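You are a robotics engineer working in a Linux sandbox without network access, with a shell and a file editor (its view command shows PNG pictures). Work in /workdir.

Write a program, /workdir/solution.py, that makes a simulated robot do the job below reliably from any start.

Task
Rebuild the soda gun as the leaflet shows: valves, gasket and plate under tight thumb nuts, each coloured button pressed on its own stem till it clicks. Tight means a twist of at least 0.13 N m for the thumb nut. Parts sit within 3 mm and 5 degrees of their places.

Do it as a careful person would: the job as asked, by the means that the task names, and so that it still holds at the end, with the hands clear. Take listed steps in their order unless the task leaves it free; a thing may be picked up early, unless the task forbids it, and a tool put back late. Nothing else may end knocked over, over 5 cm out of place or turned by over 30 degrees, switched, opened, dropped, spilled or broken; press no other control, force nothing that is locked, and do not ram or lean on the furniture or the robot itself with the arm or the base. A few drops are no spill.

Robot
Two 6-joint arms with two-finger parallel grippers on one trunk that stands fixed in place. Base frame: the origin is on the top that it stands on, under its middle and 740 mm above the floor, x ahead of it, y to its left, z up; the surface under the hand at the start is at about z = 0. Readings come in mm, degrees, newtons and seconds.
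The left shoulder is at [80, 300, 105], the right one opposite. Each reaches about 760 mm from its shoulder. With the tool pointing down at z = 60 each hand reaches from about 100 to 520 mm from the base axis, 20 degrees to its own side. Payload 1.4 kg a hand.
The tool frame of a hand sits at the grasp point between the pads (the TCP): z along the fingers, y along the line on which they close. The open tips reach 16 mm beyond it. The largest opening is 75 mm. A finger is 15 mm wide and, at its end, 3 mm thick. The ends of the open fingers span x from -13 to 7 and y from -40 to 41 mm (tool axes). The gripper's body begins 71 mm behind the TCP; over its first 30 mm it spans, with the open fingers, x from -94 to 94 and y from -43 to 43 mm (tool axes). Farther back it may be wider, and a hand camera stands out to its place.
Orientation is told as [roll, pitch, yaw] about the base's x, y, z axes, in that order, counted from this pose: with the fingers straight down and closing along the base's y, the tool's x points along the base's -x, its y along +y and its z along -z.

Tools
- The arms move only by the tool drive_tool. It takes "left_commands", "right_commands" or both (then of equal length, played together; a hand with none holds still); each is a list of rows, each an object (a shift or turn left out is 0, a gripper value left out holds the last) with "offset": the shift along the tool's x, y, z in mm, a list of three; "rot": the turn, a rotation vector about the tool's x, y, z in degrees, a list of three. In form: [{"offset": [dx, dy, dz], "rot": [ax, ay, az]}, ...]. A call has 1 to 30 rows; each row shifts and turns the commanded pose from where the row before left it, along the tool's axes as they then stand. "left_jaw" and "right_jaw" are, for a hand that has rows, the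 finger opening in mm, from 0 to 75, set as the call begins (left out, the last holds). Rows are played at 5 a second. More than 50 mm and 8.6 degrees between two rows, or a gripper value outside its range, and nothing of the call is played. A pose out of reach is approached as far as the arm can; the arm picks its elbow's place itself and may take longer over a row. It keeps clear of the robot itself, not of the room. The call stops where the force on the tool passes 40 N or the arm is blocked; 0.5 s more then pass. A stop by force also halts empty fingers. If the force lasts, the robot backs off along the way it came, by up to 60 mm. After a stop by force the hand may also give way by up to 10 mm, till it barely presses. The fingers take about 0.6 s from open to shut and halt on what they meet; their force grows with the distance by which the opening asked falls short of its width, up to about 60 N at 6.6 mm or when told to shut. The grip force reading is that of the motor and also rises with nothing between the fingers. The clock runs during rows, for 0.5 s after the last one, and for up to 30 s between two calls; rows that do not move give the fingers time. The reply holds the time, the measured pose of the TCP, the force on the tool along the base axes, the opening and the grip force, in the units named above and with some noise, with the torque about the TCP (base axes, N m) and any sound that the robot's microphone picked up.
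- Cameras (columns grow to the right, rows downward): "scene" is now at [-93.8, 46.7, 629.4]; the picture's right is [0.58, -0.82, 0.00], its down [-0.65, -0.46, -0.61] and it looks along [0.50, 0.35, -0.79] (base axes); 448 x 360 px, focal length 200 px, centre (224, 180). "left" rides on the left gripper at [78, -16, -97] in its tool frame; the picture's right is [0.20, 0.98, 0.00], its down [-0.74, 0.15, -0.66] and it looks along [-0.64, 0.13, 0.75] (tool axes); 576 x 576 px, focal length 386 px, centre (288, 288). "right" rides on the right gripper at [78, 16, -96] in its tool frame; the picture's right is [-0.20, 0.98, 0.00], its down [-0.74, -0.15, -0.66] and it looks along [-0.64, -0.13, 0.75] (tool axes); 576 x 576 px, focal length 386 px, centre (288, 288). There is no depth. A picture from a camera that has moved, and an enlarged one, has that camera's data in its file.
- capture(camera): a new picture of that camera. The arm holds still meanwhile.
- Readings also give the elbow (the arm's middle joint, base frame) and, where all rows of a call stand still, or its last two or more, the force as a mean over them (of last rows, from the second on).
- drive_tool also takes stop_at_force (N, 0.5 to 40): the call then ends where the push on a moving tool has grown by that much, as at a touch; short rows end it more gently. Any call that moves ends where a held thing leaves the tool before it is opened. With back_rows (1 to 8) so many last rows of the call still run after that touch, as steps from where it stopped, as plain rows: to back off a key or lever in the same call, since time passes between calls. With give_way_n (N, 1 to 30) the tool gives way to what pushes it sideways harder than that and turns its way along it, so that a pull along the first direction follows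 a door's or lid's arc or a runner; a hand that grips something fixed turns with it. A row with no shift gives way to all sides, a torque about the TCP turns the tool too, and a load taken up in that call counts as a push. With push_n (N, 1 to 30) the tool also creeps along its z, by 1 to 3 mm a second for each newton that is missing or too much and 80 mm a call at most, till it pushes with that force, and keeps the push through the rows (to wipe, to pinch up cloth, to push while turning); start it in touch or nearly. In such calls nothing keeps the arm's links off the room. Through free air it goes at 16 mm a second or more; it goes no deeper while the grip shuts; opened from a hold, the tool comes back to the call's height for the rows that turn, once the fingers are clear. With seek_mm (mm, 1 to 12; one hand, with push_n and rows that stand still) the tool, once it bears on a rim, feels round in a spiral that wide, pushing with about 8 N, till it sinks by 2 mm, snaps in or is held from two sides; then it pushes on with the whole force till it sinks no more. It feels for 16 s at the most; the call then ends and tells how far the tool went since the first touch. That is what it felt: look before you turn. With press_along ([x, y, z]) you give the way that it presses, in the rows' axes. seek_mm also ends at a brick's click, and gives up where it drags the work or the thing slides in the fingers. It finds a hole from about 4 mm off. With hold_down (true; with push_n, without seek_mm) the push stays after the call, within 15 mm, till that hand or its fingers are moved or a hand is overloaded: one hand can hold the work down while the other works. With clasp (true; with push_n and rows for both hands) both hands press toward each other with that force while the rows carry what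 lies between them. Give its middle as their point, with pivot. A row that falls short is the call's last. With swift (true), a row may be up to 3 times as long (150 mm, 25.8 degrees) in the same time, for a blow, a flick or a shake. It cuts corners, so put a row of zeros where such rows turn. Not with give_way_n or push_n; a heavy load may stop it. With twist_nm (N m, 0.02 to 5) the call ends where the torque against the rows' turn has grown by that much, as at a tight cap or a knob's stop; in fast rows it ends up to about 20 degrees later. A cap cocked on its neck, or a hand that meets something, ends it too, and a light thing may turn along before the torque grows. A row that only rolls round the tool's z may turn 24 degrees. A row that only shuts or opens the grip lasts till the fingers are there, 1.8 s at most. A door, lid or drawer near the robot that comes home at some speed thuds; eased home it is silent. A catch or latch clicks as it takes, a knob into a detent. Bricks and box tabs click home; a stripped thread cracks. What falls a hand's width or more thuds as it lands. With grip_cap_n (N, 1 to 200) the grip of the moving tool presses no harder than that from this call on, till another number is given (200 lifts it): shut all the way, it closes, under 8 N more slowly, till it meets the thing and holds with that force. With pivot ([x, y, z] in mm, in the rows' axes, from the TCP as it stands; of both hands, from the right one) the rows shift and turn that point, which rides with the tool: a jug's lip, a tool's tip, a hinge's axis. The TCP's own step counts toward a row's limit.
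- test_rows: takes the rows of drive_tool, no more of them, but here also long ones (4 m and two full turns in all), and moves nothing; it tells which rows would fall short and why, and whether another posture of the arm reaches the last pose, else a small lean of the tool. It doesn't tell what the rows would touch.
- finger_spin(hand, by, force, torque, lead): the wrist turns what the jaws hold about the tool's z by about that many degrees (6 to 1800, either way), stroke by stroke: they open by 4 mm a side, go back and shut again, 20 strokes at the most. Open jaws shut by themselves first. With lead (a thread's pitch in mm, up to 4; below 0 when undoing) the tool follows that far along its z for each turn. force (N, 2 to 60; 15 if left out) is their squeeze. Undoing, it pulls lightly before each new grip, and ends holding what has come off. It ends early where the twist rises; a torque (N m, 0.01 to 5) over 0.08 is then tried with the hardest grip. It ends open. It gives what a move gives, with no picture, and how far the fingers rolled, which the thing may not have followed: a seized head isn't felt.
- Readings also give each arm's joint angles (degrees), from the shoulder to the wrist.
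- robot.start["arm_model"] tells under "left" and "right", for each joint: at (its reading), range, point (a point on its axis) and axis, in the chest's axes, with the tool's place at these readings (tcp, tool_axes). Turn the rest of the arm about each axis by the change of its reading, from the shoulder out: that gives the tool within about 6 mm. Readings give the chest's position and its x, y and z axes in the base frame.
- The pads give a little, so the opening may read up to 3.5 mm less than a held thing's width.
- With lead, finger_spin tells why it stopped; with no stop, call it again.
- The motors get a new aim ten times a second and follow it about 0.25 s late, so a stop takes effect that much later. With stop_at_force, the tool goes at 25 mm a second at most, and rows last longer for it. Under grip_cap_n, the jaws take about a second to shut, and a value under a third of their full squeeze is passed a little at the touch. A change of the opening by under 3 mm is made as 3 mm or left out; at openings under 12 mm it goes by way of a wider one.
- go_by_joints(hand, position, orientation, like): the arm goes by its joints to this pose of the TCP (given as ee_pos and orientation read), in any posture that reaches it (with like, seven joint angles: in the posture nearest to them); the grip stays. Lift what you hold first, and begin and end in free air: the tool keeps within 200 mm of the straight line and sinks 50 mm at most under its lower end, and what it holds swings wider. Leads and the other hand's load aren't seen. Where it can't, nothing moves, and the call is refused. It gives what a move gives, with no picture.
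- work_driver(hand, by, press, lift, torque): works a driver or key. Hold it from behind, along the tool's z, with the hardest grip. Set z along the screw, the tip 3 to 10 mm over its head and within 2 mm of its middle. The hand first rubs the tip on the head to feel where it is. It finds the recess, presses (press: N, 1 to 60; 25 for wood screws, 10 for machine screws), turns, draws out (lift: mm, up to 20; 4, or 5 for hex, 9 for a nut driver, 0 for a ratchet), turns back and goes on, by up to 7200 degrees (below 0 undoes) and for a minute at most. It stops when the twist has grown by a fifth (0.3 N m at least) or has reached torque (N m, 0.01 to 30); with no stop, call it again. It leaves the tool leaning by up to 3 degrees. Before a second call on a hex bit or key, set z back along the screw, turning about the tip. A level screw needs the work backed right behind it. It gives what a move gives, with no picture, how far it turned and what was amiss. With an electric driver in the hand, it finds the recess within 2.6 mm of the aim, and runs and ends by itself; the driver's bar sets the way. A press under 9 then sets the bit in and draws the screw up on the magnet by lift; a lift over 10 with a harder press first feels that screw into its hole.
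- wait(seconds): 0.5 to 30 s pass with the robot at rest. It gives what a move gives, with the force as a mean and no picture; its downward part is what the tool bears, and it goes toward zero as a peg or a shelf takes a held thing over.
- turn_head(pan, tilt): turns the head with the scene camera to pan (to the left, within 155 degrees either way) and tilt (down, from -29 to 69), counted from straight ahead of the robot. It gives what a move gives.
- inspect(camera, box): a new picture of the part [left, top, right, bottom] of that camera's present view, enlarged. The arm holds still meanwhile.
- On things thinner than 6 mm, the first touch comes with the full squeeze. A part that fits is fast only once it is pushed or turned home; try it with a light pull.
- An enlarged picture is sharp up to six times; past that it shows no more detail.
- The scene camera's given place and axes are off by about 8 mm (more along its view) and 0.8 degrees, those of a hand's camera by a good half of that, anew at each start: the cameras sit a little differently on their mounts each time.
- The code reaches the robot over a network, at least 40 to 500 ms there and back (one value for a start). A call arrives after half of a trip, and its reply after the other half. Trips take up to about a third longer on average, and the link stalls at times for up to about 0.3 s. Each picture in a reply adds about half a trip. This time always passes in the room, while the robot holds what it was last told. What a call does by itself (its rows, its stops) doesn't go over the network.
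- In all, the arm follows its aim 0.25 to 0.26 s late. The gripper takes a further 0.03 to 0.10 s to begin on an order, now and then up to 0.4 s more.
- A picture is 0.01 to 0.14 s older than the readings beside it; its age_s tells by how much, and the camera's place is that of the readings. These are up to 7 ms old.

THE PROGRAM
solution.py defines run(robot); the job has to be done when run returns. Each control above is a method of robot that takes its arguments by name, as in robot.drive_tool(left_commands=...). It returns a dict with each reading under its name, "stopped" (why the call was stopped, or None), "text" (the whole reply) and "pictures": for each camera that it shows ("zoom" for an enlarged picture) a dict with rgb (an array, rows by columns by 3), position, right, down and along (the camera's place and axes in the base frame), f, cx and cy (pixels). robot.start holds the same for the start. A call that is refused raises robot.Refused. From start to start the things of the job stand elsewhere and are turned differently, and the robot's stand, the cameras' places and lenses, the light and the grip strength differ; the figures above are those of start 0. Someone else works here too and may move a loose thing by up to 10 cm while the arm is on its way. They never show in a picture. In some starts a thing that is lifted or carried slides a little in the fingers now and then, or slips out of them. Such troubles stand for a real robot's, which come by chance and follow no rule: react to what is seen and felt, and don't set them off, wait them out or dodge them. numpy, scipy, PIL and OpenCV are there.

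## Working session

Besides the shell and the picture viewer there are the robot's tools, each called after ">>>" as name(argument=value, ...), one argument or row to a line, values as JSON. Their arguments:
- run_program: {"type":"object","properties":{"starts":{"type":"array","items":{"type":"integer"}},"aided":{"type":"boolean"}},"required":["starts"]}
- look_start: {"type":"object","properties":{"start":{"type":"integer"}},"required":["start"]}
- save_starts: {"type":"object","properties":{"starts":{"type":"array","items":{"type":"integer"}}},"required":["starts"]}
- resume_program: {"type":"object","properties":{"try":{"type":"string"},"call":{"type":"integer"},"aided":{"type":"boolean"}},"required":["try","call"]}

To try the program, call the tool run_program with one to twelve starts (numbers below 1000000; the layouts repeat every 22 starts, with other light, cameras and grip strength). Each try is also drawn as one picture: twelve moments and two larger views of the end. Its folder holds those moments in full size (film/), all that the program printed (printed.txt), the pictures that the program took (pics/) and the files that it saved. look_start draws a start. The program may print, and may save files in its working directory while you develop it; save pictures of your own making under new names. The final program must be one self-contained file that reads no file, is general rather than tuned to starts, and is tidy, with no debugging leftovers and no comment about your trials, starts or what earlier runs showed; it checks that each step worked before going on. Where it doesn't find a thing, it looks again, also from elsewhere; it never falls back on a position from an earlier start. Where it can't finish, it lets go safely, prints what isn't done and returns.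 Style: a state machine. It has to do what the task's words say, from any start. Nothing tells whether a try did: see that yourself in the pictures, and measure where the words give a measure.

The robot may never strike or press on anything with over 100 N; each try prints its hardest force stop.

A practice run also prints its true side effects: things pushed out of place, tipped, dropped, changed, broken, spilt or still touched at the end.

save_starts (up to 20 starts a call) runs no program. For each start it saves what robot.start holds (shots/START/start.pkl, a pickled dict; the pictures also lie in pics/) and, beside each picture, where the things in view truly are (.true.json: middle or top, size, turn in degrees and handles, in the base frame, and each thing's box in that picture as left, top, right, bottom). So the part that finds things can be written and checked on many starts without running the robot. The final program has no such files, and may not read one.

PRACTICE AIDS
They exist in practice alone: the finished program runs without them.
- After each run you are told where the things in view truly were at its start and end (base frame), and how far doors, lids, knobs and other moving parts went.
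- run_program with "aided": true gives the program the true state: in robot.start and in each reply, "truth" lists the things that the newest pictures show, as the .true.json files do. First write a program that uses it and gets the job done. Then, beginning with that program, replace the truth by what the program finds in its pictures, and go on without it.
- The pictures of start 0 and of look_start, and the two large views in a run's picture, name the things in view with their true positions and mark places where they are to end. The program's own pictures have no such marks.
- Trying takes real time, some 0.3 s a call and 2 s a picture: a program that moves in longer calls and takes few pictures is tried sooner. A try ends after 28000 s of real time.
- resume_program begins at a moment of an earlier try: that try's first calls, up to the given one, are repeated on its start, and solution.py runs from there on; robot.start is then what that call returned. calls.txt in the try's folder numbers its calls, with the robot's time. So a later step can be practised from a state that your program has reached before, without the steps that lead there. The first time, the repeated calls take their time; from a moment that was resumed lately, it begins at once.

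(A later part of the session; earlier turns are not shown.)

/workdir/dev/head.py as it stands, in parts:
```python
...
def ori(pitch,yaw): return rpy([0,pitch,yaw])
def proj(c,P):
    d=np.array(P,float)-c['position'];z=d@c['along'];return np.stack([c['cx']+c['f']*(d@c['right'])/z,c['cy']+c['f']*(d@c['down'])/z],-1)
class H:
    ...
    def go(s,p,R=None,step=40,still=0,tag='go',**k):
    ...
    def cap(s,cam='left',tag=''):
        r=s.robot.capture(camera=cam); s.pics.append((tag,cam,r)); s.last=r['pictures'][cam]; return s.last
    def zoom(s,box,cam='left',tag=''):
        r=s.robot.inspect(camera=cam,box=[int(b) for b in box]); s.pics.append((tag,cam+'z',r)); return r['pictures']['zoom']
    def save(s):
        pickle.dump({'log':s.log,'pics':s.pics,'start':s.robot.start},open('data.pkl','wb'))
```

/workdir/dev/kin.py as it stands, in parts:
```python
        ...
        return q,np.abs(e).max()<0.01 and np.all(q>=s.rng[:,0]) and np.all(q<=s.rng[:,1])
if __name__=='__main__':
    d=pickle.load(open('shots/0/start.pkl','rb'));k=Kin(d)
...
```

```bash
cd /workdir; ls runs/004_start0 runs/004_start0/pics | tr '\n' ' '; cut -c1-150 runs/004_start0/printed.txt | head -52; cat > dev/mont.py <<'E'
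import sys,cv2,numpy as np
def mont(ims,cols,size=None,labels=None):
    out=[]
    for i,a in enumerate(ims):
        if size: a=cv2.resize(a,(size,int(size*a.shape[0]/a.shape[1])),interpolation=cv2.INTER_AREA if size<a.shape[1] else cv2.INTER_CUBIC)
        a=a.copy()
        if labels: cv2.putText(a,str(labels[i]),(4,18),0,0.55,(0,255,255),1)
        out.append(a)
    H=max(a.shape[0] for a in out);W=max(a.shape[1] for a in out)
    out=[np.pad(a,((0,H-a.shape[0]),(0,W-a.shape[1]),(0,0))) for a in out]
    while len(out)%cols: out.append(np.zeros_like(out[0]))
    return np.vstack([np.hstack(out[i:i+cols]) for i in range(0,len(out),cols)])
if __name__=='__main__':
    o,cols,size=sys.argv[1],int(sys.argv[2]),int(sys.argv[3]); fs=sys.argv[4:]
    cv2.imwrite(o,mont([cv2.imread(f) for f in fs],cols,size,[f.split('/')[-1][:-4] for f in fs]))
E
python3 dev/mont.py out/a.png 4 480 $(ls runs/004_start0/pics/*_left.png | tail -n +2); python3 dev/mont.py out/b.png 3 600 runs/004_start0/pics/*_zoom.png
```

```text
runs/004_start0: calls.txt data.pkl film film.png pics printed.txt solution.py  runs/004_start0/pics: 000_left.json 000_left.png 000_right.json 000_right.png 000_scene.json 000_scene.png 002_left.json 002_left.png 008_left.json 008_left.png 010_left.json 010_left.png 012_left.json 012_left.png 014_left.json 014_left.png 017_left.json 017_left.png 019_left.json 019_left.png 022_left.json 022_left.png 026_left.json 026_left.png 028_left.json 028_left.png 030_scene.json 030_scene.png 031_zoom.json 031_zoom.png 033_left.json 033_left.png 036_left.json 036_left.png 037_zoom.json 037_zoom.png 095_scene.json 095_scene.png 096_zoom.json 096_zoom.png 097_zoom.json 097_zoom.png 098_zoom.json 098_zoom.png 099_zoom.json 099_zoom.png 100_zoom.json 100_zoom.png go 0.9 cmd [380. 300.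 140.] got [381.2, 297.6, 139.0] [-0.1, -0.1, 0.0] q [0.3, 20.9, 0.0, 76.6, 82.4, 89.9, 0.3] F [3.0, -0.2, 1.1] T [-0.02, -0.05, 
still 2.3 cmd [380. 300. 140.] got [381.2, 297.8, 138.8] [-0.1, -0.1, 0.0] q [0.3, 20.9, 0.0, 76.6, 82.4, 89.9, 0.3] F [0.1, -0.6, -0.5] T [-0.04, -0.
still 3.3 cmd [380. 300. 140.] got [381.2, 297.8, 138.8] [-0.1, -0.1, 0.0] q [0.3, 20.9, 0.0, 76.6, 82.4, 89.9, 0.3] F [-1.4, -0.8, -0.4] T [0.01, -0.
still 4.3 cmd [380. 300. 140.] got [381.2, 297.9, 138.9] [-0.1, -0.1, 0.0] q [0.3, 20.9, 0.0, 76.6, 82.4, 89.9, 0.3] F [0.1, -1.8, -0.6] T [-0.02, 0.0
go 5.3 cmd [340. 300. 140.] got [341.0, 298.4, 140.0] [-0.1, -0.1, 0.0] q [0.2, 11.5, 0.0, 88.5, 79.9, 89.9, 0.2] F [3.2, 0.0, 2.5] T [0.01, 0.02, -0.
go 6.7 cmd [340. 300. 160.] got [339.3, 298.8, 159.4] [-0.1, -0.1, 0.0] q [0.1, 11.6, 0.0, 83.9, 84.4, 89.9, 0.1] F [-2.7, -0.2, -2.4] T [-0.01, -0.02
go 8.3 cmd [330. 240. 150.] got [330.9, 239.4, 148.8] [-0.2, 0.2, 0.0] q [10.8, 10.9, 0.0, 87.2, 82.0, 89.8, 10.8] F [2.3, 0.3, 0.9] T [-0.04, 0.03, -
go 10.1 cmd [330. 360. 150.] got [330.1, 360.1, 151.0] [0.0, -0.4, 0.2] q [-10.9, 10.3, 0.0, 87.3, 82.0, 89.9, -10.7] F [1.6, -0.7, 1.6] T [0.02, 0.02
go 12.5 cmd [330. 330. 150.] got [330.4, 329.8, 149.7] [0.1, 0.4, 44.8] q [-11.4, 8.4, 0.0, 90.1, 82.0, 89.9, 33.3] F [2.9, 0.2, 0.9] T [-0.01, -0.01,
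go 15.0 cmd [350. 320. 150.] got [350.9, 319.9, 149.4] [0.3, 0.0, 89.8] q [-12.4, 6.1, 0.0, 92.6, 81.6, 90.0, 77.4] F [0.5, -0.3, 0.4] T [0.0, 0.02, -
go 16.6 cmd [400. 320. 135.] got [398.6, 320.1, 135.6] [0.4, 0.1, 89.8] q [-10.7, 16.4, 0.0, 83.3, 80.6, 90.0, 79.1] F [1.9, 1.0, 0.6] T [-0.01, 0.03,
go 20.3 cmd [330. 300. 150.] got [331.0, 301.0, 148.8] [0.0, 0.1, 0.2] q [-0.2, 9.6, 0.0, 88.8, 81.7, 90.0, 0.0] F [3.0, 0.4, 2.8] T [-0.02, -0.01, 0.
go 22.3 cmd [330. 250. 150.] got [330.1, 250.1, 149.4] [-0.1, 0.2, -44.6] q [15.0, 9.2, 0.0, 89.2, 81.9, 90.0, -29.5] F [3.1, -0.4, 1.4] T [0.01, 0.0,
go 24.8 cmd [350. 250. 150.] got [351.1, 250.7, 148.9] [-0.3, 0.1, -89.8] q [17.7, 7.8, 0.0, 90.9, 81.6, 90.0, -72.1] F [-1.8, -0.3, -1.4] T [0.04, -0
go 30.7 cmd [260. 300. 150.] got [261.7, 298.7, 150.2] [0.0, 0.0, -0.4] q [0.4, -5.6, 0.0, 104.2, 81.4, 90.0, 0.0] F [3.0, -0.4, 1.4] T [-0.02, -0.01,
go 32.5 cmd [260. 200. 120.] got [260.1, 200.3, 121.4] [-0.3, -0.1, 0.0] q [22.1, -2.0, 0.0, 107.3, 74.4, 89.8, 22.0] F [-1.4, 1.2, -0.6] T [-0.02, -0
go 34.9 cmd [340. 300. 140.] got [338.2, 299.6, 138.5] [0.0, 0.0, 0.0] q [0.0, 11.0, 0.0, 89.5, 79.5, 90.0, 0.0] F [-4.4, 0.1, -2.3] T [0.02, -0.05, 0
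step 35.9 cmd [341. 300. 140.] got [339.4, 299.9, 139.1] [0.0, -0.1, 0.0] q [0.0, 11.2, 0.0, 89.1, 79.6, 90.0, 0.1] F [-4.0, -1.0, -1.7] T [0.05, -0.0
step 36.9 cmd [342. 300. 140.] got [341.0, 299.7, 139.3] [0.0, -0.1, 0.0] q [0.1, 11.5, 0.0, 88.7, 79.8, 90.0, 0.1] F [-1.7, -0.4, -0.6] T [-0.02, -0.
step 37.9 cmd [343. 300. 140.] got [342.3, 299.7, 139.3] [0.0, 0.0, 0.0] q [0.0, 11.9, 0.0, 88.2, 79.8, 90.0, 0.1] F [-0.4, -0.6, -0.7] T [-0.06, -0.0
step 38.9 cmd [344. 300. 140.] got [343.6, 299.6, 139.1] [0.0, 0.0, 0.0] q [0.0, 12.2, 0.0, 87.9, 79.9, 90.0, 0.1] F [-1.3, 1.0, -1.0] T [-0.03, -0.03
step 39.9 cmd [345. 300. 140.] got [344.7, 299.7, 140.1] [0.0, 0.0, 0.0] q [0.0, 12.5, 0.0, 87.3, 80.2, 90.0, 0.1] F [-1.1, -0.5, -0.7] T [0.01, -0.02
step 40.9 cmd [344. 300. 140.] got [344.8, 299.8, 140.0] [0.0, -0.1, 0.0] q [0.0, 12.5, 0.0, 87.3, 80.1, 90.0, 0.1] F [0.7, -0.9, 0.8] T [0.02, 0.03, 
step 41.9 cmd [343. 300. 140.] got [344.2, 299.5, 139.3] [0.0, 0.1, 0.0] q [0.1, 12.5, 0.0, 87.5, 80.1, 90.0, 0.1] F [1.4, 0.0, 0.2] T [-0.02, 0.0, -0
step 42.9 cmd [342. 300. 140.] got [343.5, 299.6, 138.7] [0.0, 0.3, 0.0] q [0.1, 12.4, 0.0, 87.7, 80.1, 90.0, 0.1] F [1.6, -0.1, -0.1] T [0.02, -0.01,
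step 43.9 cmd [341. 300. 140.] got [342.5, 299.7, 138.3] [0.0, 0.4, 0.0] q [0.1, 12.3, 0.0, 88.1, 80.0, 90.0, 0.1] F [1.5, -0.2, 0.7] T [-0.02, 0.01, 
step 44.9 cmd [340. 300. 140.] got [341.2, 299.7, 138.3] [0.0, 0.4, 0.0] q [0.1, 12.0, 0.0, 88.3, 80.0, 90.0, 0.1] F [1.4, 0.9, 0.8] T [0.0, 0.0, 0.02
step 45.9 cmd [341. 300. 140.] got [341.2, 299.7, 138.3] [0.0, 0.4, 0.0] q [0.1, 12.0, 0.0, 88.3, 80.0, 90.0, 0.1] F [2.1, 0.5, 0.6] T [0.02, 0.02, -0
step 46.9 cmd [342. 300. 140.] got [341.6, 299.7, 138.2] [0.0, 0.3, 0.0] q [0.1, 12.0, 0.0, 88.3, 79.9, 90.0, 0.1] F [0.1, 0.1, 0.6] T [0.0, -0.01, 0.
step 47.9 cmd [343. 300. 140.] got [341.6, 299.7, 138.3] [0.0, 0.3, 0.0] q [0.1, 12.0, 0.0, 88.3, 80.0, 90.0, 0.1] F [-1.0, 0.2, -1.3] T [0.01, 0.01, 
step 48.8 cmd [344. 300. 140.] got [343.4, 300.1, 138.9] [0.0, 0.1, 0.0] q [0.0, 12.2, 0.0, 87.9, 80.0, 90.0, 0.0] F [-4.1, -0.3, -1.8] T [-0.03, 0.02
step 49.8 cmd [345. 300. 140.] got [343.9, 300.0, 139.0] [0.0, 0.1, 0.0] q [0.0, 12.3, 0.0, 87.7, 80.0, 90.0, 0.0] F [-2.6, 1.0, -0.3] T [0.0, -0.01, 
step 50.9 cmd [345. 301. 140.] got [343.9, 300.0, 139.1] [0.0, 0.1, 0.0] q [0.0, 12.3, 0.0, 87.7, 80.0, 90.0, 0.0] F [-0.9, -0.6, -0.9] T [-0.03, -0.0
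step 51.8 cmd [345. 302. 140.] got [344.7, 301.1, 140.0] [0.0, -0.1, 0.0] q [-0.2, 12.4, 0.0, 87.4, 80.2, 90.0, -0.2] F [3.0, -0.2, 1.2] T [0.01, 0.0,
step 52.8 cmd [345. 303. 140.] got [344.8, 302.0, 139.6] [0.0, 0.0, 0.0] q [-0.3, 12.5, 0.0, 87.3, 80.2, 90.0, -0.3] F [-4.1, 0.4, -2.0] T [0.0, -0.03
step 53.9 cmd [345. 304. 140.] got [344.6, 303.7, 139.8] [0.0, 0.0, 0.1] q [-0.6, 12.5, 0.0, 87.4, 80.1, 90.0, -0.5] F [0.7, 0.8, 0.0] T [0.0, 0.01, 0
step 54.8 cmd [345. 305. 140.] got [344.4, 304.8, 139.6] [0.0, 0.0, 0.1] q [-0.8, 12.5, 0.0, 87.3, 80.2, 90.0, -0.8] F [0.3, -1.6, -0.5] T [0.0, 0.01,
step 55.9 cmd [345. 304. 140.] got [344.9, 304.0, 139.8] [0.0, 0.0, -0.1] q [-0.7, 12.5, 0.0, 87.4, 80.1, 90.0, -0.7] F [-1.7, -0.1, 0.1] T [-0.02, 0.
step 56.8 cmd [345. 303. 140.] got [344.9, 303.8, 139.8] [0.0, 0.0, -0.1] q [-0.6, 12.5, 0.0, 87.4, 80.1, 90.0, -0.7] F [-0.1, 0.4, 0.2] T [-0.03, 0.0
step 57.8 cmd [345. 302. 140.] got [344.6, 303.1, 139.7] [0.0, 0.0, 0.0] q [-0.5, 12.5, 0.0, 87.3, 80.2, 90.0, -0.6] F [-1.1, 0.2, -0.2] T [0.01, 0.01
step 58.8 cmd [345. 301. 140.] got [344.9, 302.1, 139.8] [0.0, 0.0, 0.0] q [-0.4, 12.5, 0.0, 87.3, 80.2, 90.0, -0.4] F [3.2, 1.6, 1.8] T [-0.04, -0.01
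step 59.8 cmd [345. 300. 140.] got [344.7, 301.4, 139.6] [0.0, 0.0, 0.0] q [-0.2, 12.5, 0.0, 87.3, 80.2, 90.0, -0.3] F [-1.2, 1.1, -0.5] T [0.0, -0.01
step 60.8 cmd [345. 301. 140.] got [344.7, 301.9, 139.6] [0.0, 0.0, 0.0] q [-0.3, 12.5, 0.0, 87.3, 80.2, 90.0, -0.3] F [-1.5, 0.5, -0.2] T [0.0, 0.02,
step 61.8 cmd [345. 302. 140.] got [344.6, 302.1, 139.7] [0.0, 0.0, 0.1] q [-0.4, 12.5, 0.0, 87.3, 80.2, 90.0, -0.3] F [-1.4, -1.1, -1.1] T [-0.01, -0
step 62.8 cmd [345. 303. 140.] got [345.0, 302.9, 139.8] [0.0, 0.0, 0.2] q [-0.5, 12.5, 0.0, 87.3, 80.2, 90.0, -0.4] F [-2.2, 0.0, -1.2] T [0.01, -0.0
step 63.8 cmd [345. 304. 140.] got [345.1, 303.4, 139.8] [0.0, 0.0, 0.0] q [-0.6, 12.5, 0.0, 87.3, 80.1, 90.0, -0.6] F [0.7, 0.3, 1.1] T [-0.01, 0.05,
step 64.8 cmd [345. 305. 140.] got [345.1, 304.5, 139.8] [0.0, 0.0, 0.0] q [-0.8, 12.6, 0.0, 87.3, 80.2, 90.0, -0.7] F [-0.2, -0.5, 1.2] T [-0.01, 0.0
step 65.8 cmd [345. 305. 141.] got [344.8, 304.2, 140.0] [0.0, 0.1, -0.1] q [-0.7, 12.6, 0.0, 87.2, 80.3, 90.0, -0.8] F [-4.3, 0.7, -2.5] T [-0.01, -0
step 66.8 cmd [345. 305. 142.] got [345.2, 304.9, 140.9] [0.0, -0.1, 0.0] q [-0.8, 12.6, 0.0, 87.0, 80.4, 90.0, -0.8] F [-0.8, -1.1, -1.7] T [-0.02, -
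step 67.8 cmd [345. 305. 143.] got [344.9, 304.8, 142.3] [0.0, 0.0, 0.0] q [-0.8, 12.6, 0.0, 86.6, 80.8, 90.0, -0.8] F [-1.9, 0.2, -1.2] T [0.02, -0.0
step 68.8 cmd [345. 305. 144.] got [344.7, 304.5, 142.8] [0.0, 0.0, 0.0] q [-0.8, 12.6, 0.0, 86.5, 80.9, 90.0, -0.8] F [-0.9, 0.5, 0.3] T [0.01, -0.01
step 69.8 cmd [345. 305. 145.] got [344.5, 305.0, 143.3] [0.0, 0.1, 0.0] q [-0.9, 12.6, 0.0, 86.4, 81.1, 90.0, -0.9] F [-4.1, -0.7, -2.2] T [-0.04, -0
```

View /workdir/out/a.png

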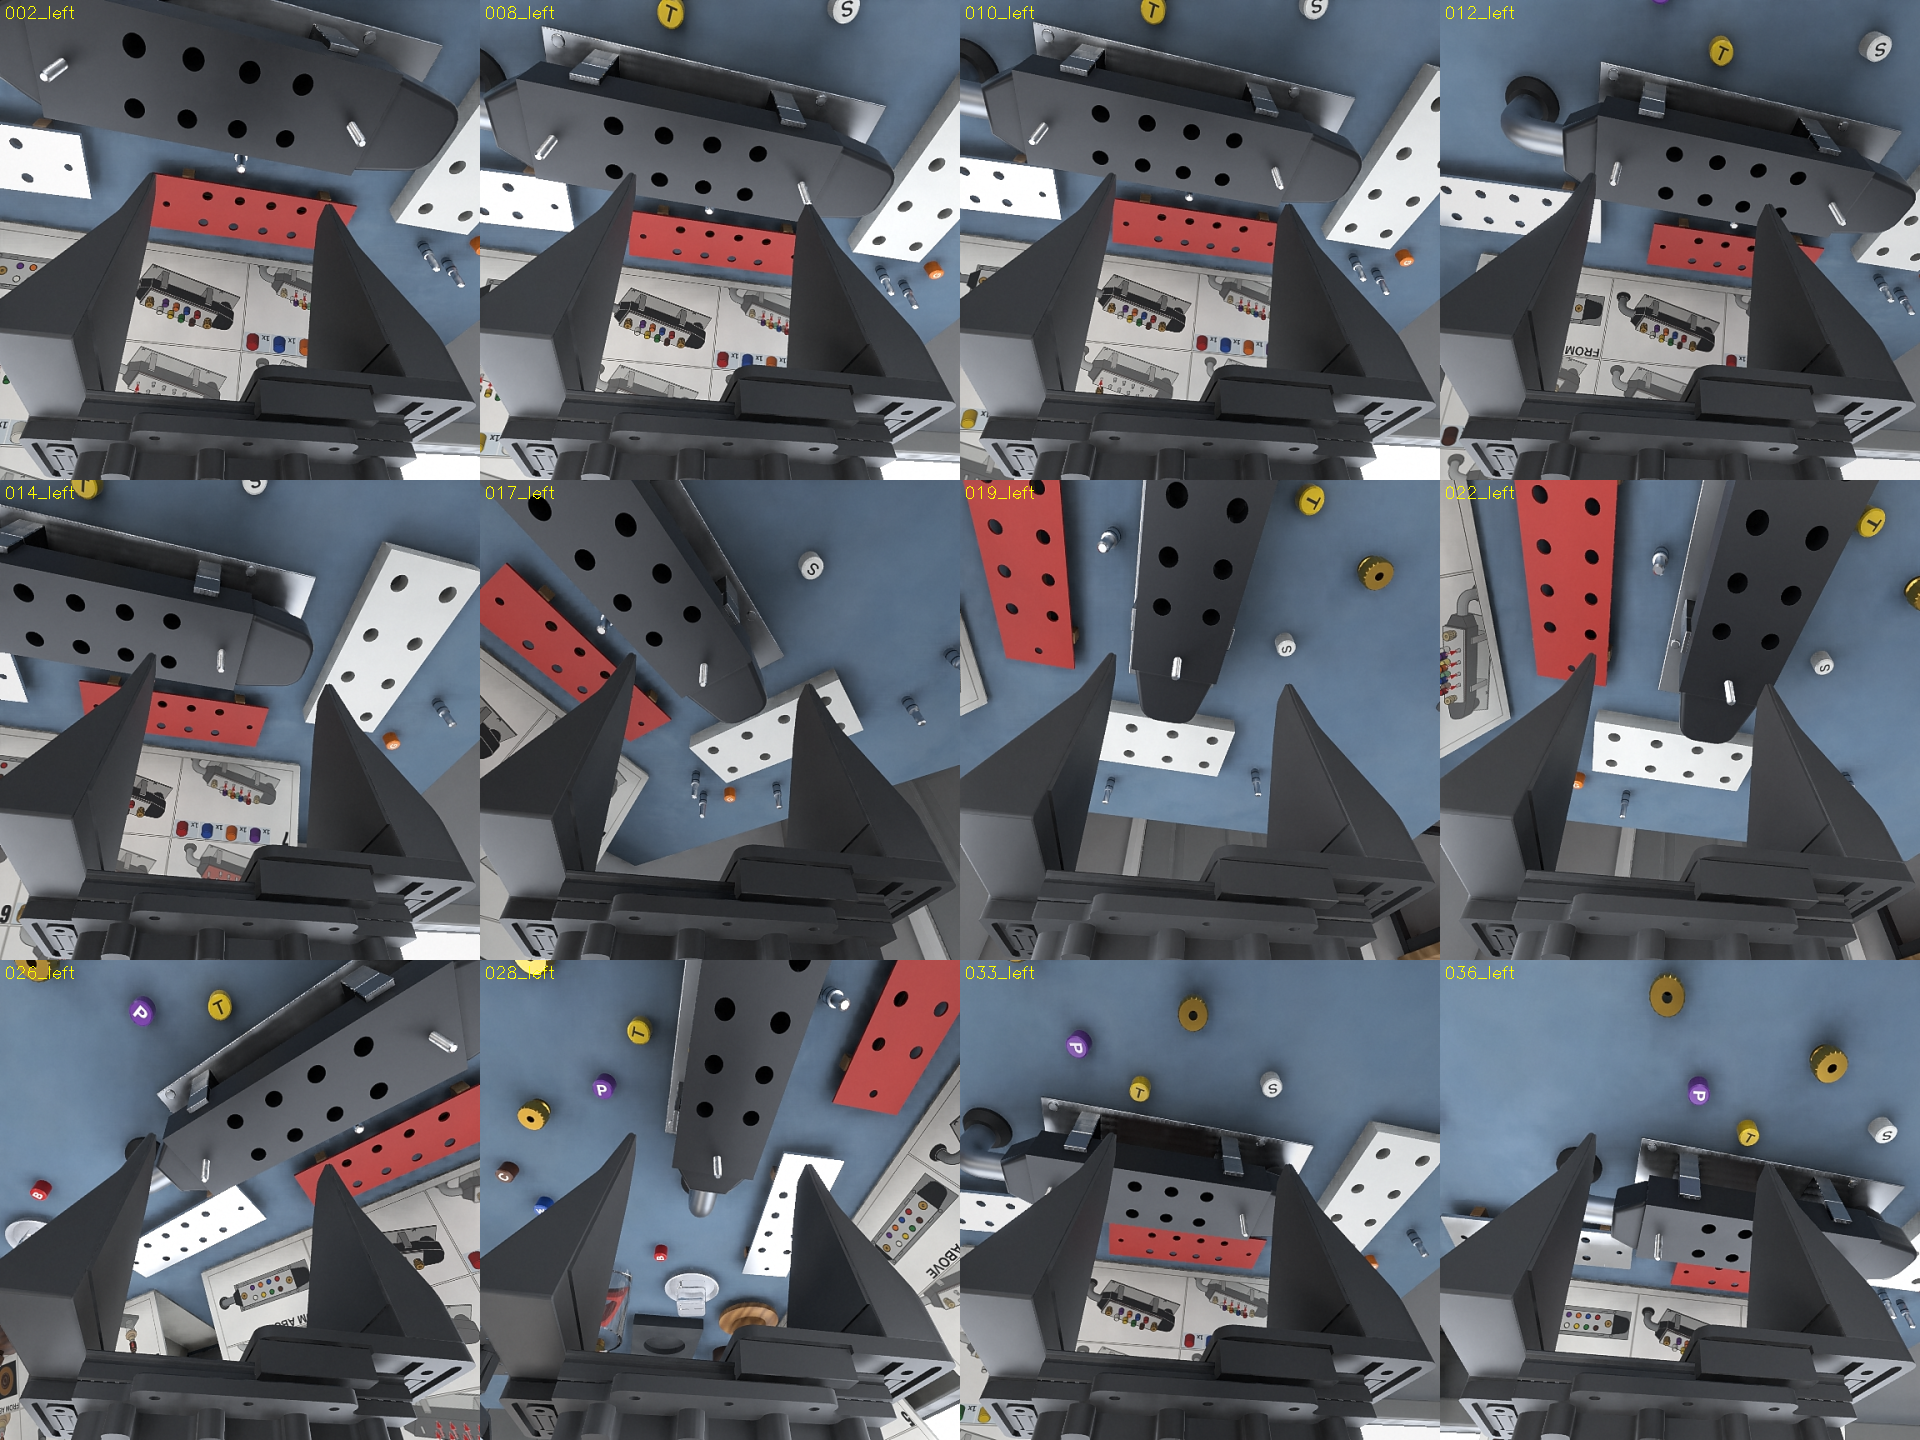

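View /workdir/out/b.png

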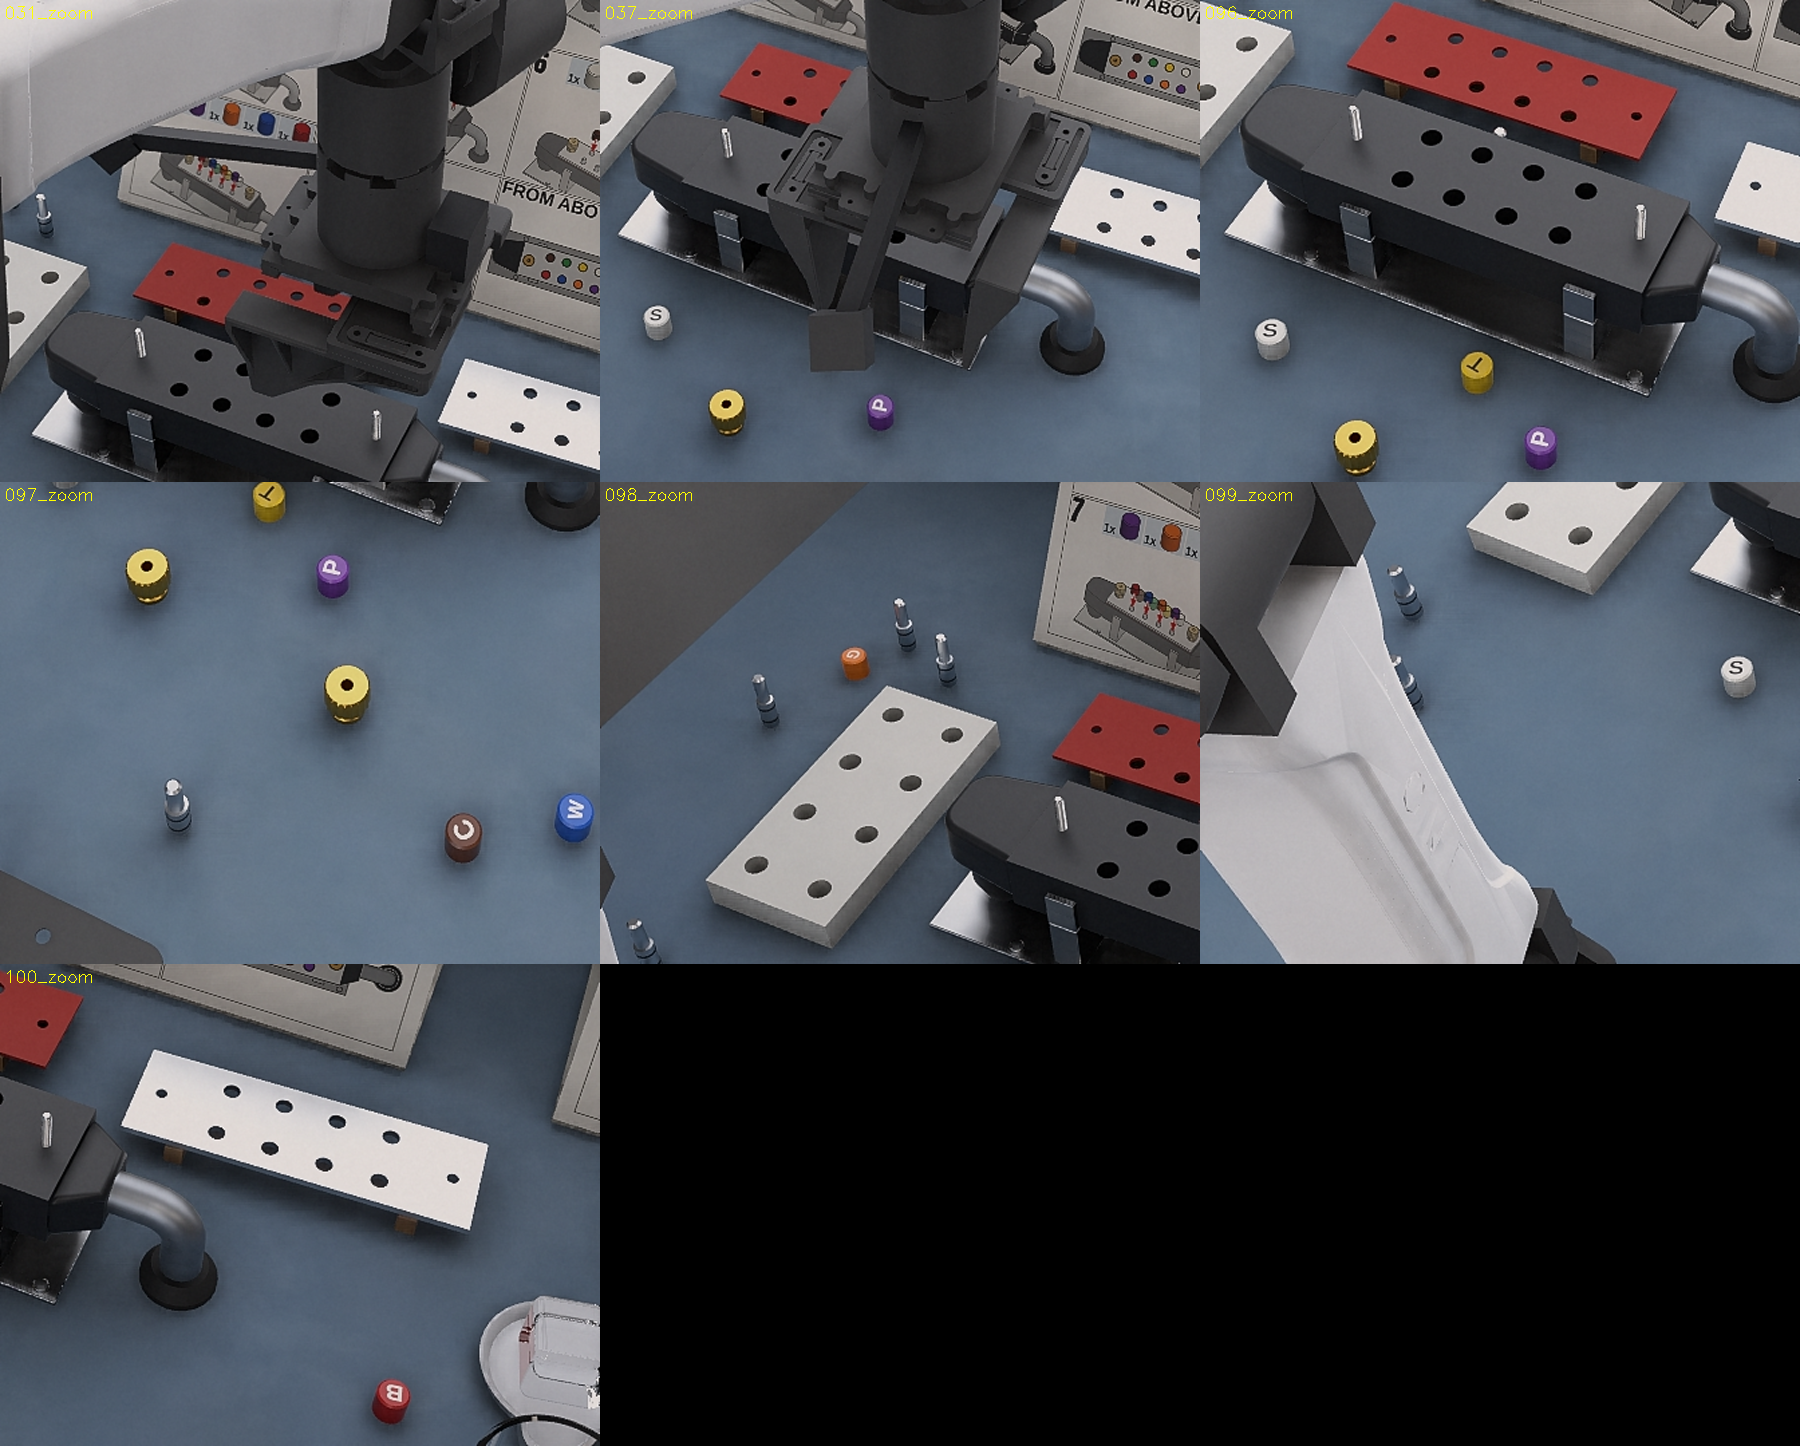

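```bash
cd /workdir; cat > dev/e2.py <<'E'
def run(robot):
    h=H(robot)
    def zoomat(c,P,w,tag):
        u,v=proj(c,P); u=np.clip(u,w/2,576-w/2); v=np.clip(v,w/2,576-w/2)
        return h.zoom([u-w/2,v-w/2,u+w/2,v+w/2],tag=tag)
    h.go([370,290,125],ori(0,0)); c=h.cap()
    h.zoom([120,20,400,300]); h.zoom([200,60,296,156]); h.zoom([0,40,150,190]); h.zoom([380,100,530,250])
    h.zoom([120,170,216,266]); h.zoom([350,210,446,306])
    h.go([370,290,125],left_jaw=10,still=3); h.cap(); h.zoom([220,160,364,304])
    h.go([370,290,125],left_jaw=0,still=3); h.cap(); h.zoom([220,160,364,304])
    h.go([370,290,125],left_jaw=75,still=3)
    h.go([200,290,125]); h.go([190,290,40]); c=h.cap(); zoomat(c,[233,289,10],150,'nut'); zoomat(c,[295,259,7],110,'btn')
    h.go([150,270,60],ori(-25,0)); c=h.cap(); zoomat(c,[233,289,10],150,'nut')
    h.go([250,400,140],ori(0,30)); h.go([330,520,120],ori(0,45));h.go([370,550,60],ori(0,45)); c=h.cap(); zoomat(c,[412,589,19],170,'spool'); zoomat(c,[471,570,7],110,'btn')
    h.go([330,520,140],ori(0,45)); h.go([380,330,130],ori(0,0)); h.go([450,330,90],ori(0,0)); h.cap();  h.zoom([0,0,576,576])
    h.go([450,330,100],ori(0,90)); h.cap();
    h.go([400,200,110],ori(0,0)); h.go([440,120,60],ori(0,0)); h.cap();
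    h.go([430,120,70],ori(0,-90)); h.cap();
    h.go([300,200,140],ori(0,0)); h.go([240,290,90],ori(-20,0)); c=h.cap(); zoomat(c,[360,290,50],300,'gun')
    h.save()
E
cat dev/head.py dev/e2.py > solution.py
```

```text
(no output)
```

>>> run_program(
  starts=[0],
  aided=true,
)

```text
start 0: the program ran to its end; ended at 36 s after 45 calls; force stops 1, the hardest at 49 N; side effects: none; picture: runs/005_start0/film.png
truly, at the start (base frame, mm): valve spool middle [417.0, 306.0, 19.0], turned 62.0 degrees; valve spool middle [502.0, 554.0, 19.0], turned 111.0 degrees; valve spool middle [485.0, 513.0, 19.0], turned -64.0 degrees; gun gasket middle [475.0, 329.0, 13.0], turned -89.0 degrees; button plate middle [458.0, 100.0, 14.0], turned -87.0 degrees; thumb nut middle [218.0, 182.0, 10.0], turned 172.0 degrees; bar torch middle [398.0, -389.0, 54.0], turned -30.0 degrees; snuffer lid middle [475.0, -245.0, 35.0], turned -90.0 degrees; serving slate middle [360.0, -225.0, 9.0], turned -90.0 degrees; gasket rest middle [475.0, 329.0, 6.0], turned -89.0 degrees; brass chimney middle [255.0, -255.0, 14.0], turned -90.0 degrees; valve holder middle [370.0, 495.0, 9.0], turned -90.0 degrees; rim seal middle [255.0, -155.0, 6.0], turned -90.0 degrees; soda gun leaflet middle [632.0, 274.0, 133.0], turned -90.0 degrees; smoke top middle [475.0, -105.0, 18.0], turned -90.0 degrees; plate rest middle [458.0, 100.0, 6.0], turned -87.0 degrees
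truly, at the end (base frame, mm): valve spool middle [196.0, 496.0, 19.0], turned -164.0 degrees; valve spool middle [166.0, 494.0, 19.0], turned -31.0 degrees; valve spool middle [240.0, 532.0, 19.0], turned 105.0 degrees; gun gasket middle [475.0, 329.0, 13.0], turned -89.0 degrees; button plate middle [458.0, 100.0, 14.0], turned -87.0 degrees; thumb nut middle [218.0, 182.0, 10.0], turned 172.0 degrees; white button middle [271.0, 359.0, 7.0], turned -64.0 degrees; bar torch middle [398.0, -389.0, 54.0], turned -30.0 degrees; valve holder middle [370.0, 495.0, 9.0], turned -90.0 degrees; snuffer lid middle [475.0, -245.0, 35.0], turned -90.0 degrees; serving slate middle [360.0, -225.0, 9.0], turned -90.0 degrees; brass chimney middle [255.0, -255.0, 14.0], turned -90.0 degrees; rim seal middle [255.0, -155.0, 6.0], turned -90.0 degrees; smoke top middle [475.0, -105.0, 18.0], turned -90.0 degrees; smoker leaflet middle [629.0, -225.0, 133.0], turned -90.0 degrees; ice block middle [380.0, -45.0, 22.0], turned -78.0 degrees
5, 90.4, 94.7, 1.3] F [-2.2, -1.3, -0.1] T [-0.05, -0.05, -0.05] jaw 75.0 0.1 None ['left hand out of reach, approached as far as the arm can: row 1 (row 1: joint 4 at its end (1 is at the shoulder); short by 27.0 mm and 0.0 degrees)', 'stops so far: 1, the hardest at 49 N']
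go 28.5 cmd [450. 330. 100.] got [308.4, 427.6, 81.0] [5.3, 23.5, 26.0] q [-24.6, 33.7, 0.0, 79.5, 90.4, 94.8, 1.3] F [-2.4, -1.4, 0.0] T [-0.07, -0.05, -0.11] jaw 75.0 0.0 None ['left hand out of reach, approached as far as the arm can: row 1 (row 1: joint 4 at its end (1 is at the shoulder); short by 1.0 mm and 8.0 degrees)', 'stops so far: 1, the hardest at 49 N']
go 29.9 cmd [400. 200. 110.] got [308.4, 427.7, 81.0] [5.3, 23.5, 26.0] q [-24.6, 33.7, 0.0, 79.5, 90.4, 94.8, 1.3] F [-2.4, -0.6, 0.4] T [-0.07, -0.08, -0.08] jaw 75.0 0.1 None ['left hand out of reach, approached as far as the arm can: row 1 (row 1: joint 4 at its end (1 is at the shoulder); short by 12.0 mm and 8.0 degrees)', 'stops so far: 1, the hardest at 49 N']
go 30.9 cmd [440. 120.  60.] got [308.4, 427.7, 81.0] [5.3, 23.5, 26.0] q [-24.6, 33.7, 0.0, 79.5, 90.4, 94.8, 1.3] F [-1.1, -0.7, -0.2] T [-0.08, -0.09, -0.05] jaw 75.0 0.1 None ['left hand out of reach, approached as far as the arm can: row 1 (row 1: joint 4 at its end (1 is at the shoulder); short by 34.0 mm and 0.0 degrees)', 'stops so far: 1, the hardest at 49 N']
go 32.3 cmd [430. 120.  70.] got [308.4, 427.7, 81.0] [5.4, 23.5, 26.0] q [-24.6, 33.7, 0.0, 79.5, 90.4, 94.8, 1.3] F [-1.8, -1.5, 0.2] T [-0.08, -0.06, -0.07] jaw 75.0 0.0 None ['left hand out of reach, approached as far as the arm can: row 1 (row 1: joint 4 at its end (1 is at the shoulder); short by 1.0 mm and 8.0 degrees)', 'stops so far: 1, the hardest at 49 N']
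go 33.8 cmd [300. 200. 140.] got [308.5, 427.7, 81.0] [5.4, 23.5, 26.1] q [-24.6, 33.7, 0.0, 79.5, 90.4, 94.8, 1.3] F [-2.3, -1.4, 0.3] T [-0.1, -0.02, -0.04] jaw 75.0 0.0 None ['left hand out of reach, approached as far as the arm can: row 1 (row 1: joint 4 at its end (1 is at the shoulder); short by 14.0 mm and 8.0 degrees)', 'stops so far: 1, the hardest at 49 N']
go 34.7 cmd [240. 290.  90.] got [308.5, 427.8, 81.0] [5.4, 23.5, 26.1] q [-24.6, 33.7, 0.0, 79.5, 90.4, 94.8, 1.3] F [-2.0, -1.0, -0.1] T [-0.06, -0.03, -0.1] jaw 75.0 0.0 None ['left hand out of reach, approached as far as the arm can: row 1 (row 1: joint 4 at its end (1 is at the shoulder); short by 40.0 mm and 7.0 degrees)', 'stops so far: 1, the hardest at 49 N']
```

```bash
cd /workdir; cut -c1-400 runs/005_start0/printed.txt | head -12; ls runs/005_start0/pics/*.png | tr '\n' ' '; python3 dev/mont.py out/b.png 4 450 $(ls runs/005_start0/pics/*_zoom.png | head -12)
```

```text
go 1.0 cmd [370. 290. 125.] got [372.2, 290.3, 125.1] [-0.1, 0.0, 0.0] q [1.5, 18.6, 0.0, 82.9, 78.5, 89.9, 1.5] F [6.6, 0.5, 3.4] T [-0.03, 0.05, -0.05] jaw 75.0 0.0 None []
go 6.0 cmd [370. 290. 125.] got [370.9, 289.4, 124.0] [-0.2, 0.3, 0.0] q [1.6, 18.6, 0.0, 83.2, 78.5, 89.8, 1.6] F [1.1, 0.2, 0.3] T [0.02, 0.02, 0.01] jaw 9.9 0.0 None []
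go 8.6 cmd [370. 290. 125.] got [371.0, 289.6, 124.2] [0.0, 0.2, -0.1] q [1.7, 18.5, 0.0, 83.2, 78.4, 90.0, 1.7] F [1.6, 0.5, -0.5] T [0.02, 0.01, -0.04] jaw 0.0 45.7 None []
go 11.5 cmd [370. 290. 125.] got [370.6, 289.3, 124.3] [0.0, 0.3, 0.1] q [1.7, 18.5, 0.0, 83.2, 78.5, 89.9, 1.8] F [1.1, 0.1, 0.3] T [0.02, 0.01, -0.01] jaw 75.0 0.0 None []
go 13.3 cmd [200. 290. 125.] got [200.3, 290.0, 125.9] [-0.1, -0.2, 0.0] q [3.0, -19.5, 0.0, 120.5, 78.9, 89.9, 3.0] F [2.7, 0.3, 2.4] T [0.01, 0.0, 0.0] jaw 75.0 0.1 None []
go 14.6 cmd [190. 290.  40.] got [193.4, 289.8, 66.7] [-0.1, -0.2, 0.1] q [3.2, -20.3, 0.0, 134.4, 65.6, 89.9, 3.3] F [0.6, -0.8, 1.3] T [0.0, 0.01, 0.0] jaw 75.0 0.0 None ["left hand out of reach, approached as far as the arm can: row 3 (row 3: the arm would meet the robot's body; short by 27.0 mm and 0.0 degrees)"]
go 16.9 cmd [150. 270.  60.] got [193.3, 289.8, 66.7] [-0.1, -0.2, 0.1] q [3.2, -20.2, 0.0, 134.4, 65.7, 89.9, 3.3] F [0.8, 0.3, -0.2] T [-0.01, 0.03, -0.02] jaw 75.0 0.0 None ["left hand out of reach, approached as far as the arm can: row 1 (row 1: the arm would meet the robot's body; short by 12.0 mm and 6.0 degrees)"]
go 19.6 cmd [250. 400. 140.] got [300.2, 403.2, 92.8] [10.5, 19.3, 27.9] q [-19.7, 26.3, 0.0, 86.6, 87.7, 97.7, 7.8] F [-2.7, -1.8, -0.3] T [0.01, -0.01, 0.02] jaw 75.0 0.1 None ['left hand out of reach, approached as far as the arm can: row 5 (row 5: joint 4 at its end (1 is at the shoulder); short by 22.0 mm and 5.0 degrees)']
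go 20.8 cmd [330. 520. 120.] got [313.7, 429.4, 86.4] [11.5, 21.8, 32.2] q [-23.5, 34.3, 0.0, 77.2, 91.7, 98.2, 8.1] F [-6.6, -5.2, 2.4] T [-0.1, -0.07, -0.07] jaw 75.0 0.3 None ['left hand out of reach, approached as far as the arm can: row 2 (row 2: joint 4 at its end (1 is at the shoulder); short by 25.0 mm and 3.0 degrees)']
go 22.2 cmd [370. 550.  60.] got [304.4, 424.7, 84.1] [4.5, 25.0, 25.1] q [-24.6, 33.7, 0.0, 79.6, 91.7, 94.2, 0.5] F [2.1, 0.4, 1.1] T [-0.07, 0.04, -0.03] jaw 75.0 0.1 stopped in row 2 (left hand): the force on the tool passed its limit at 49 N (the readings are from after the stop); the commanded pose is now the measured one ['stops so far: 1, the hardest at 49 N', 'stopped in row 2 (left hand)
go 24.6 cmd [330. 520. 140.] got [308.3, 427.6, 80.9] [5.3, 23.5, 26.0] q [-24.6, 33.7, 0.0, 79.5, 90.4, 94.7, 1.3] F [-2.5, -1.8, 0.2] T [-0.1, -0.08, -0.06] jaw 75.0 0.0 None ['left hand out of reach, approached as far as the arm can: row 1 (row 1: joint 4 at its end (1 is at the shoulder); short by 33.0 mm and 0.0 degrees)', 'stops so far: 1, the hardest at 49 N']
go 25.6 cmd [380. 330. 130.] got [308.3, 427.6, 80.9] [5.3, 23.5, 26.0] q [-24.6, 33.7, 0.0, 79.5, 90.4, 94.7, 1.3] F [-1.7, -1.0, 0.2] T [-0.08, -0.06, -0.09] jaw 75.0 0.1 None ['left hand out of reach, approached as far as the arm can: row 1 (row 1: joint 4 at its end (1 is at the shoulder); short by 31.0 mm and 8.0 degrees)', 'stops so far: 1, the hardest at 49 N']
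runs/005_start0/pics/000_left.png runs/005_start0/pics/000_right.png runs/005_start0/pics/000_scene.png runs/005_start0/pics/002_left.png runs/005_start0/pics/003_zoom.png runs/005_start0/pics/004_zoom.png runs/005_start0/pics/005_zoom.png runs/005_start0/pics/006_zoom.png runs/005_start0/pics/007_zoom.png runs/005_start0/pics/008_zoom.png runs/005_start0/pics/011_left.png runs/005_start0/pics/012_zoom.png runs/005_start0/pics/014_left.png runs/005_start0/pics/015_zoom.png runs/005_start0/pics/020_left.png runs/005_start0/pics/021_zoom.png runs/005_start0/pics/022_zoom.png runs/005_start0/pics/025_left.png runs/005_start0/pics/026_zoom.png runs/005_start0/pics/031_left.png runs/005_start0/pics/032_zoom.png runs/005_start0/pics/033_zoom.png runs/005_start0/pics/037_left.png runs/005_start0/pics/038_zoom.png runs/005_start0/pics/041_left.png runs/005_start0/pics/044_left.png runs/005_start0/pics/046_left.png runs/005_start0/pics/050_left.png runs/005_start0/pics/051_zoom.png 
```

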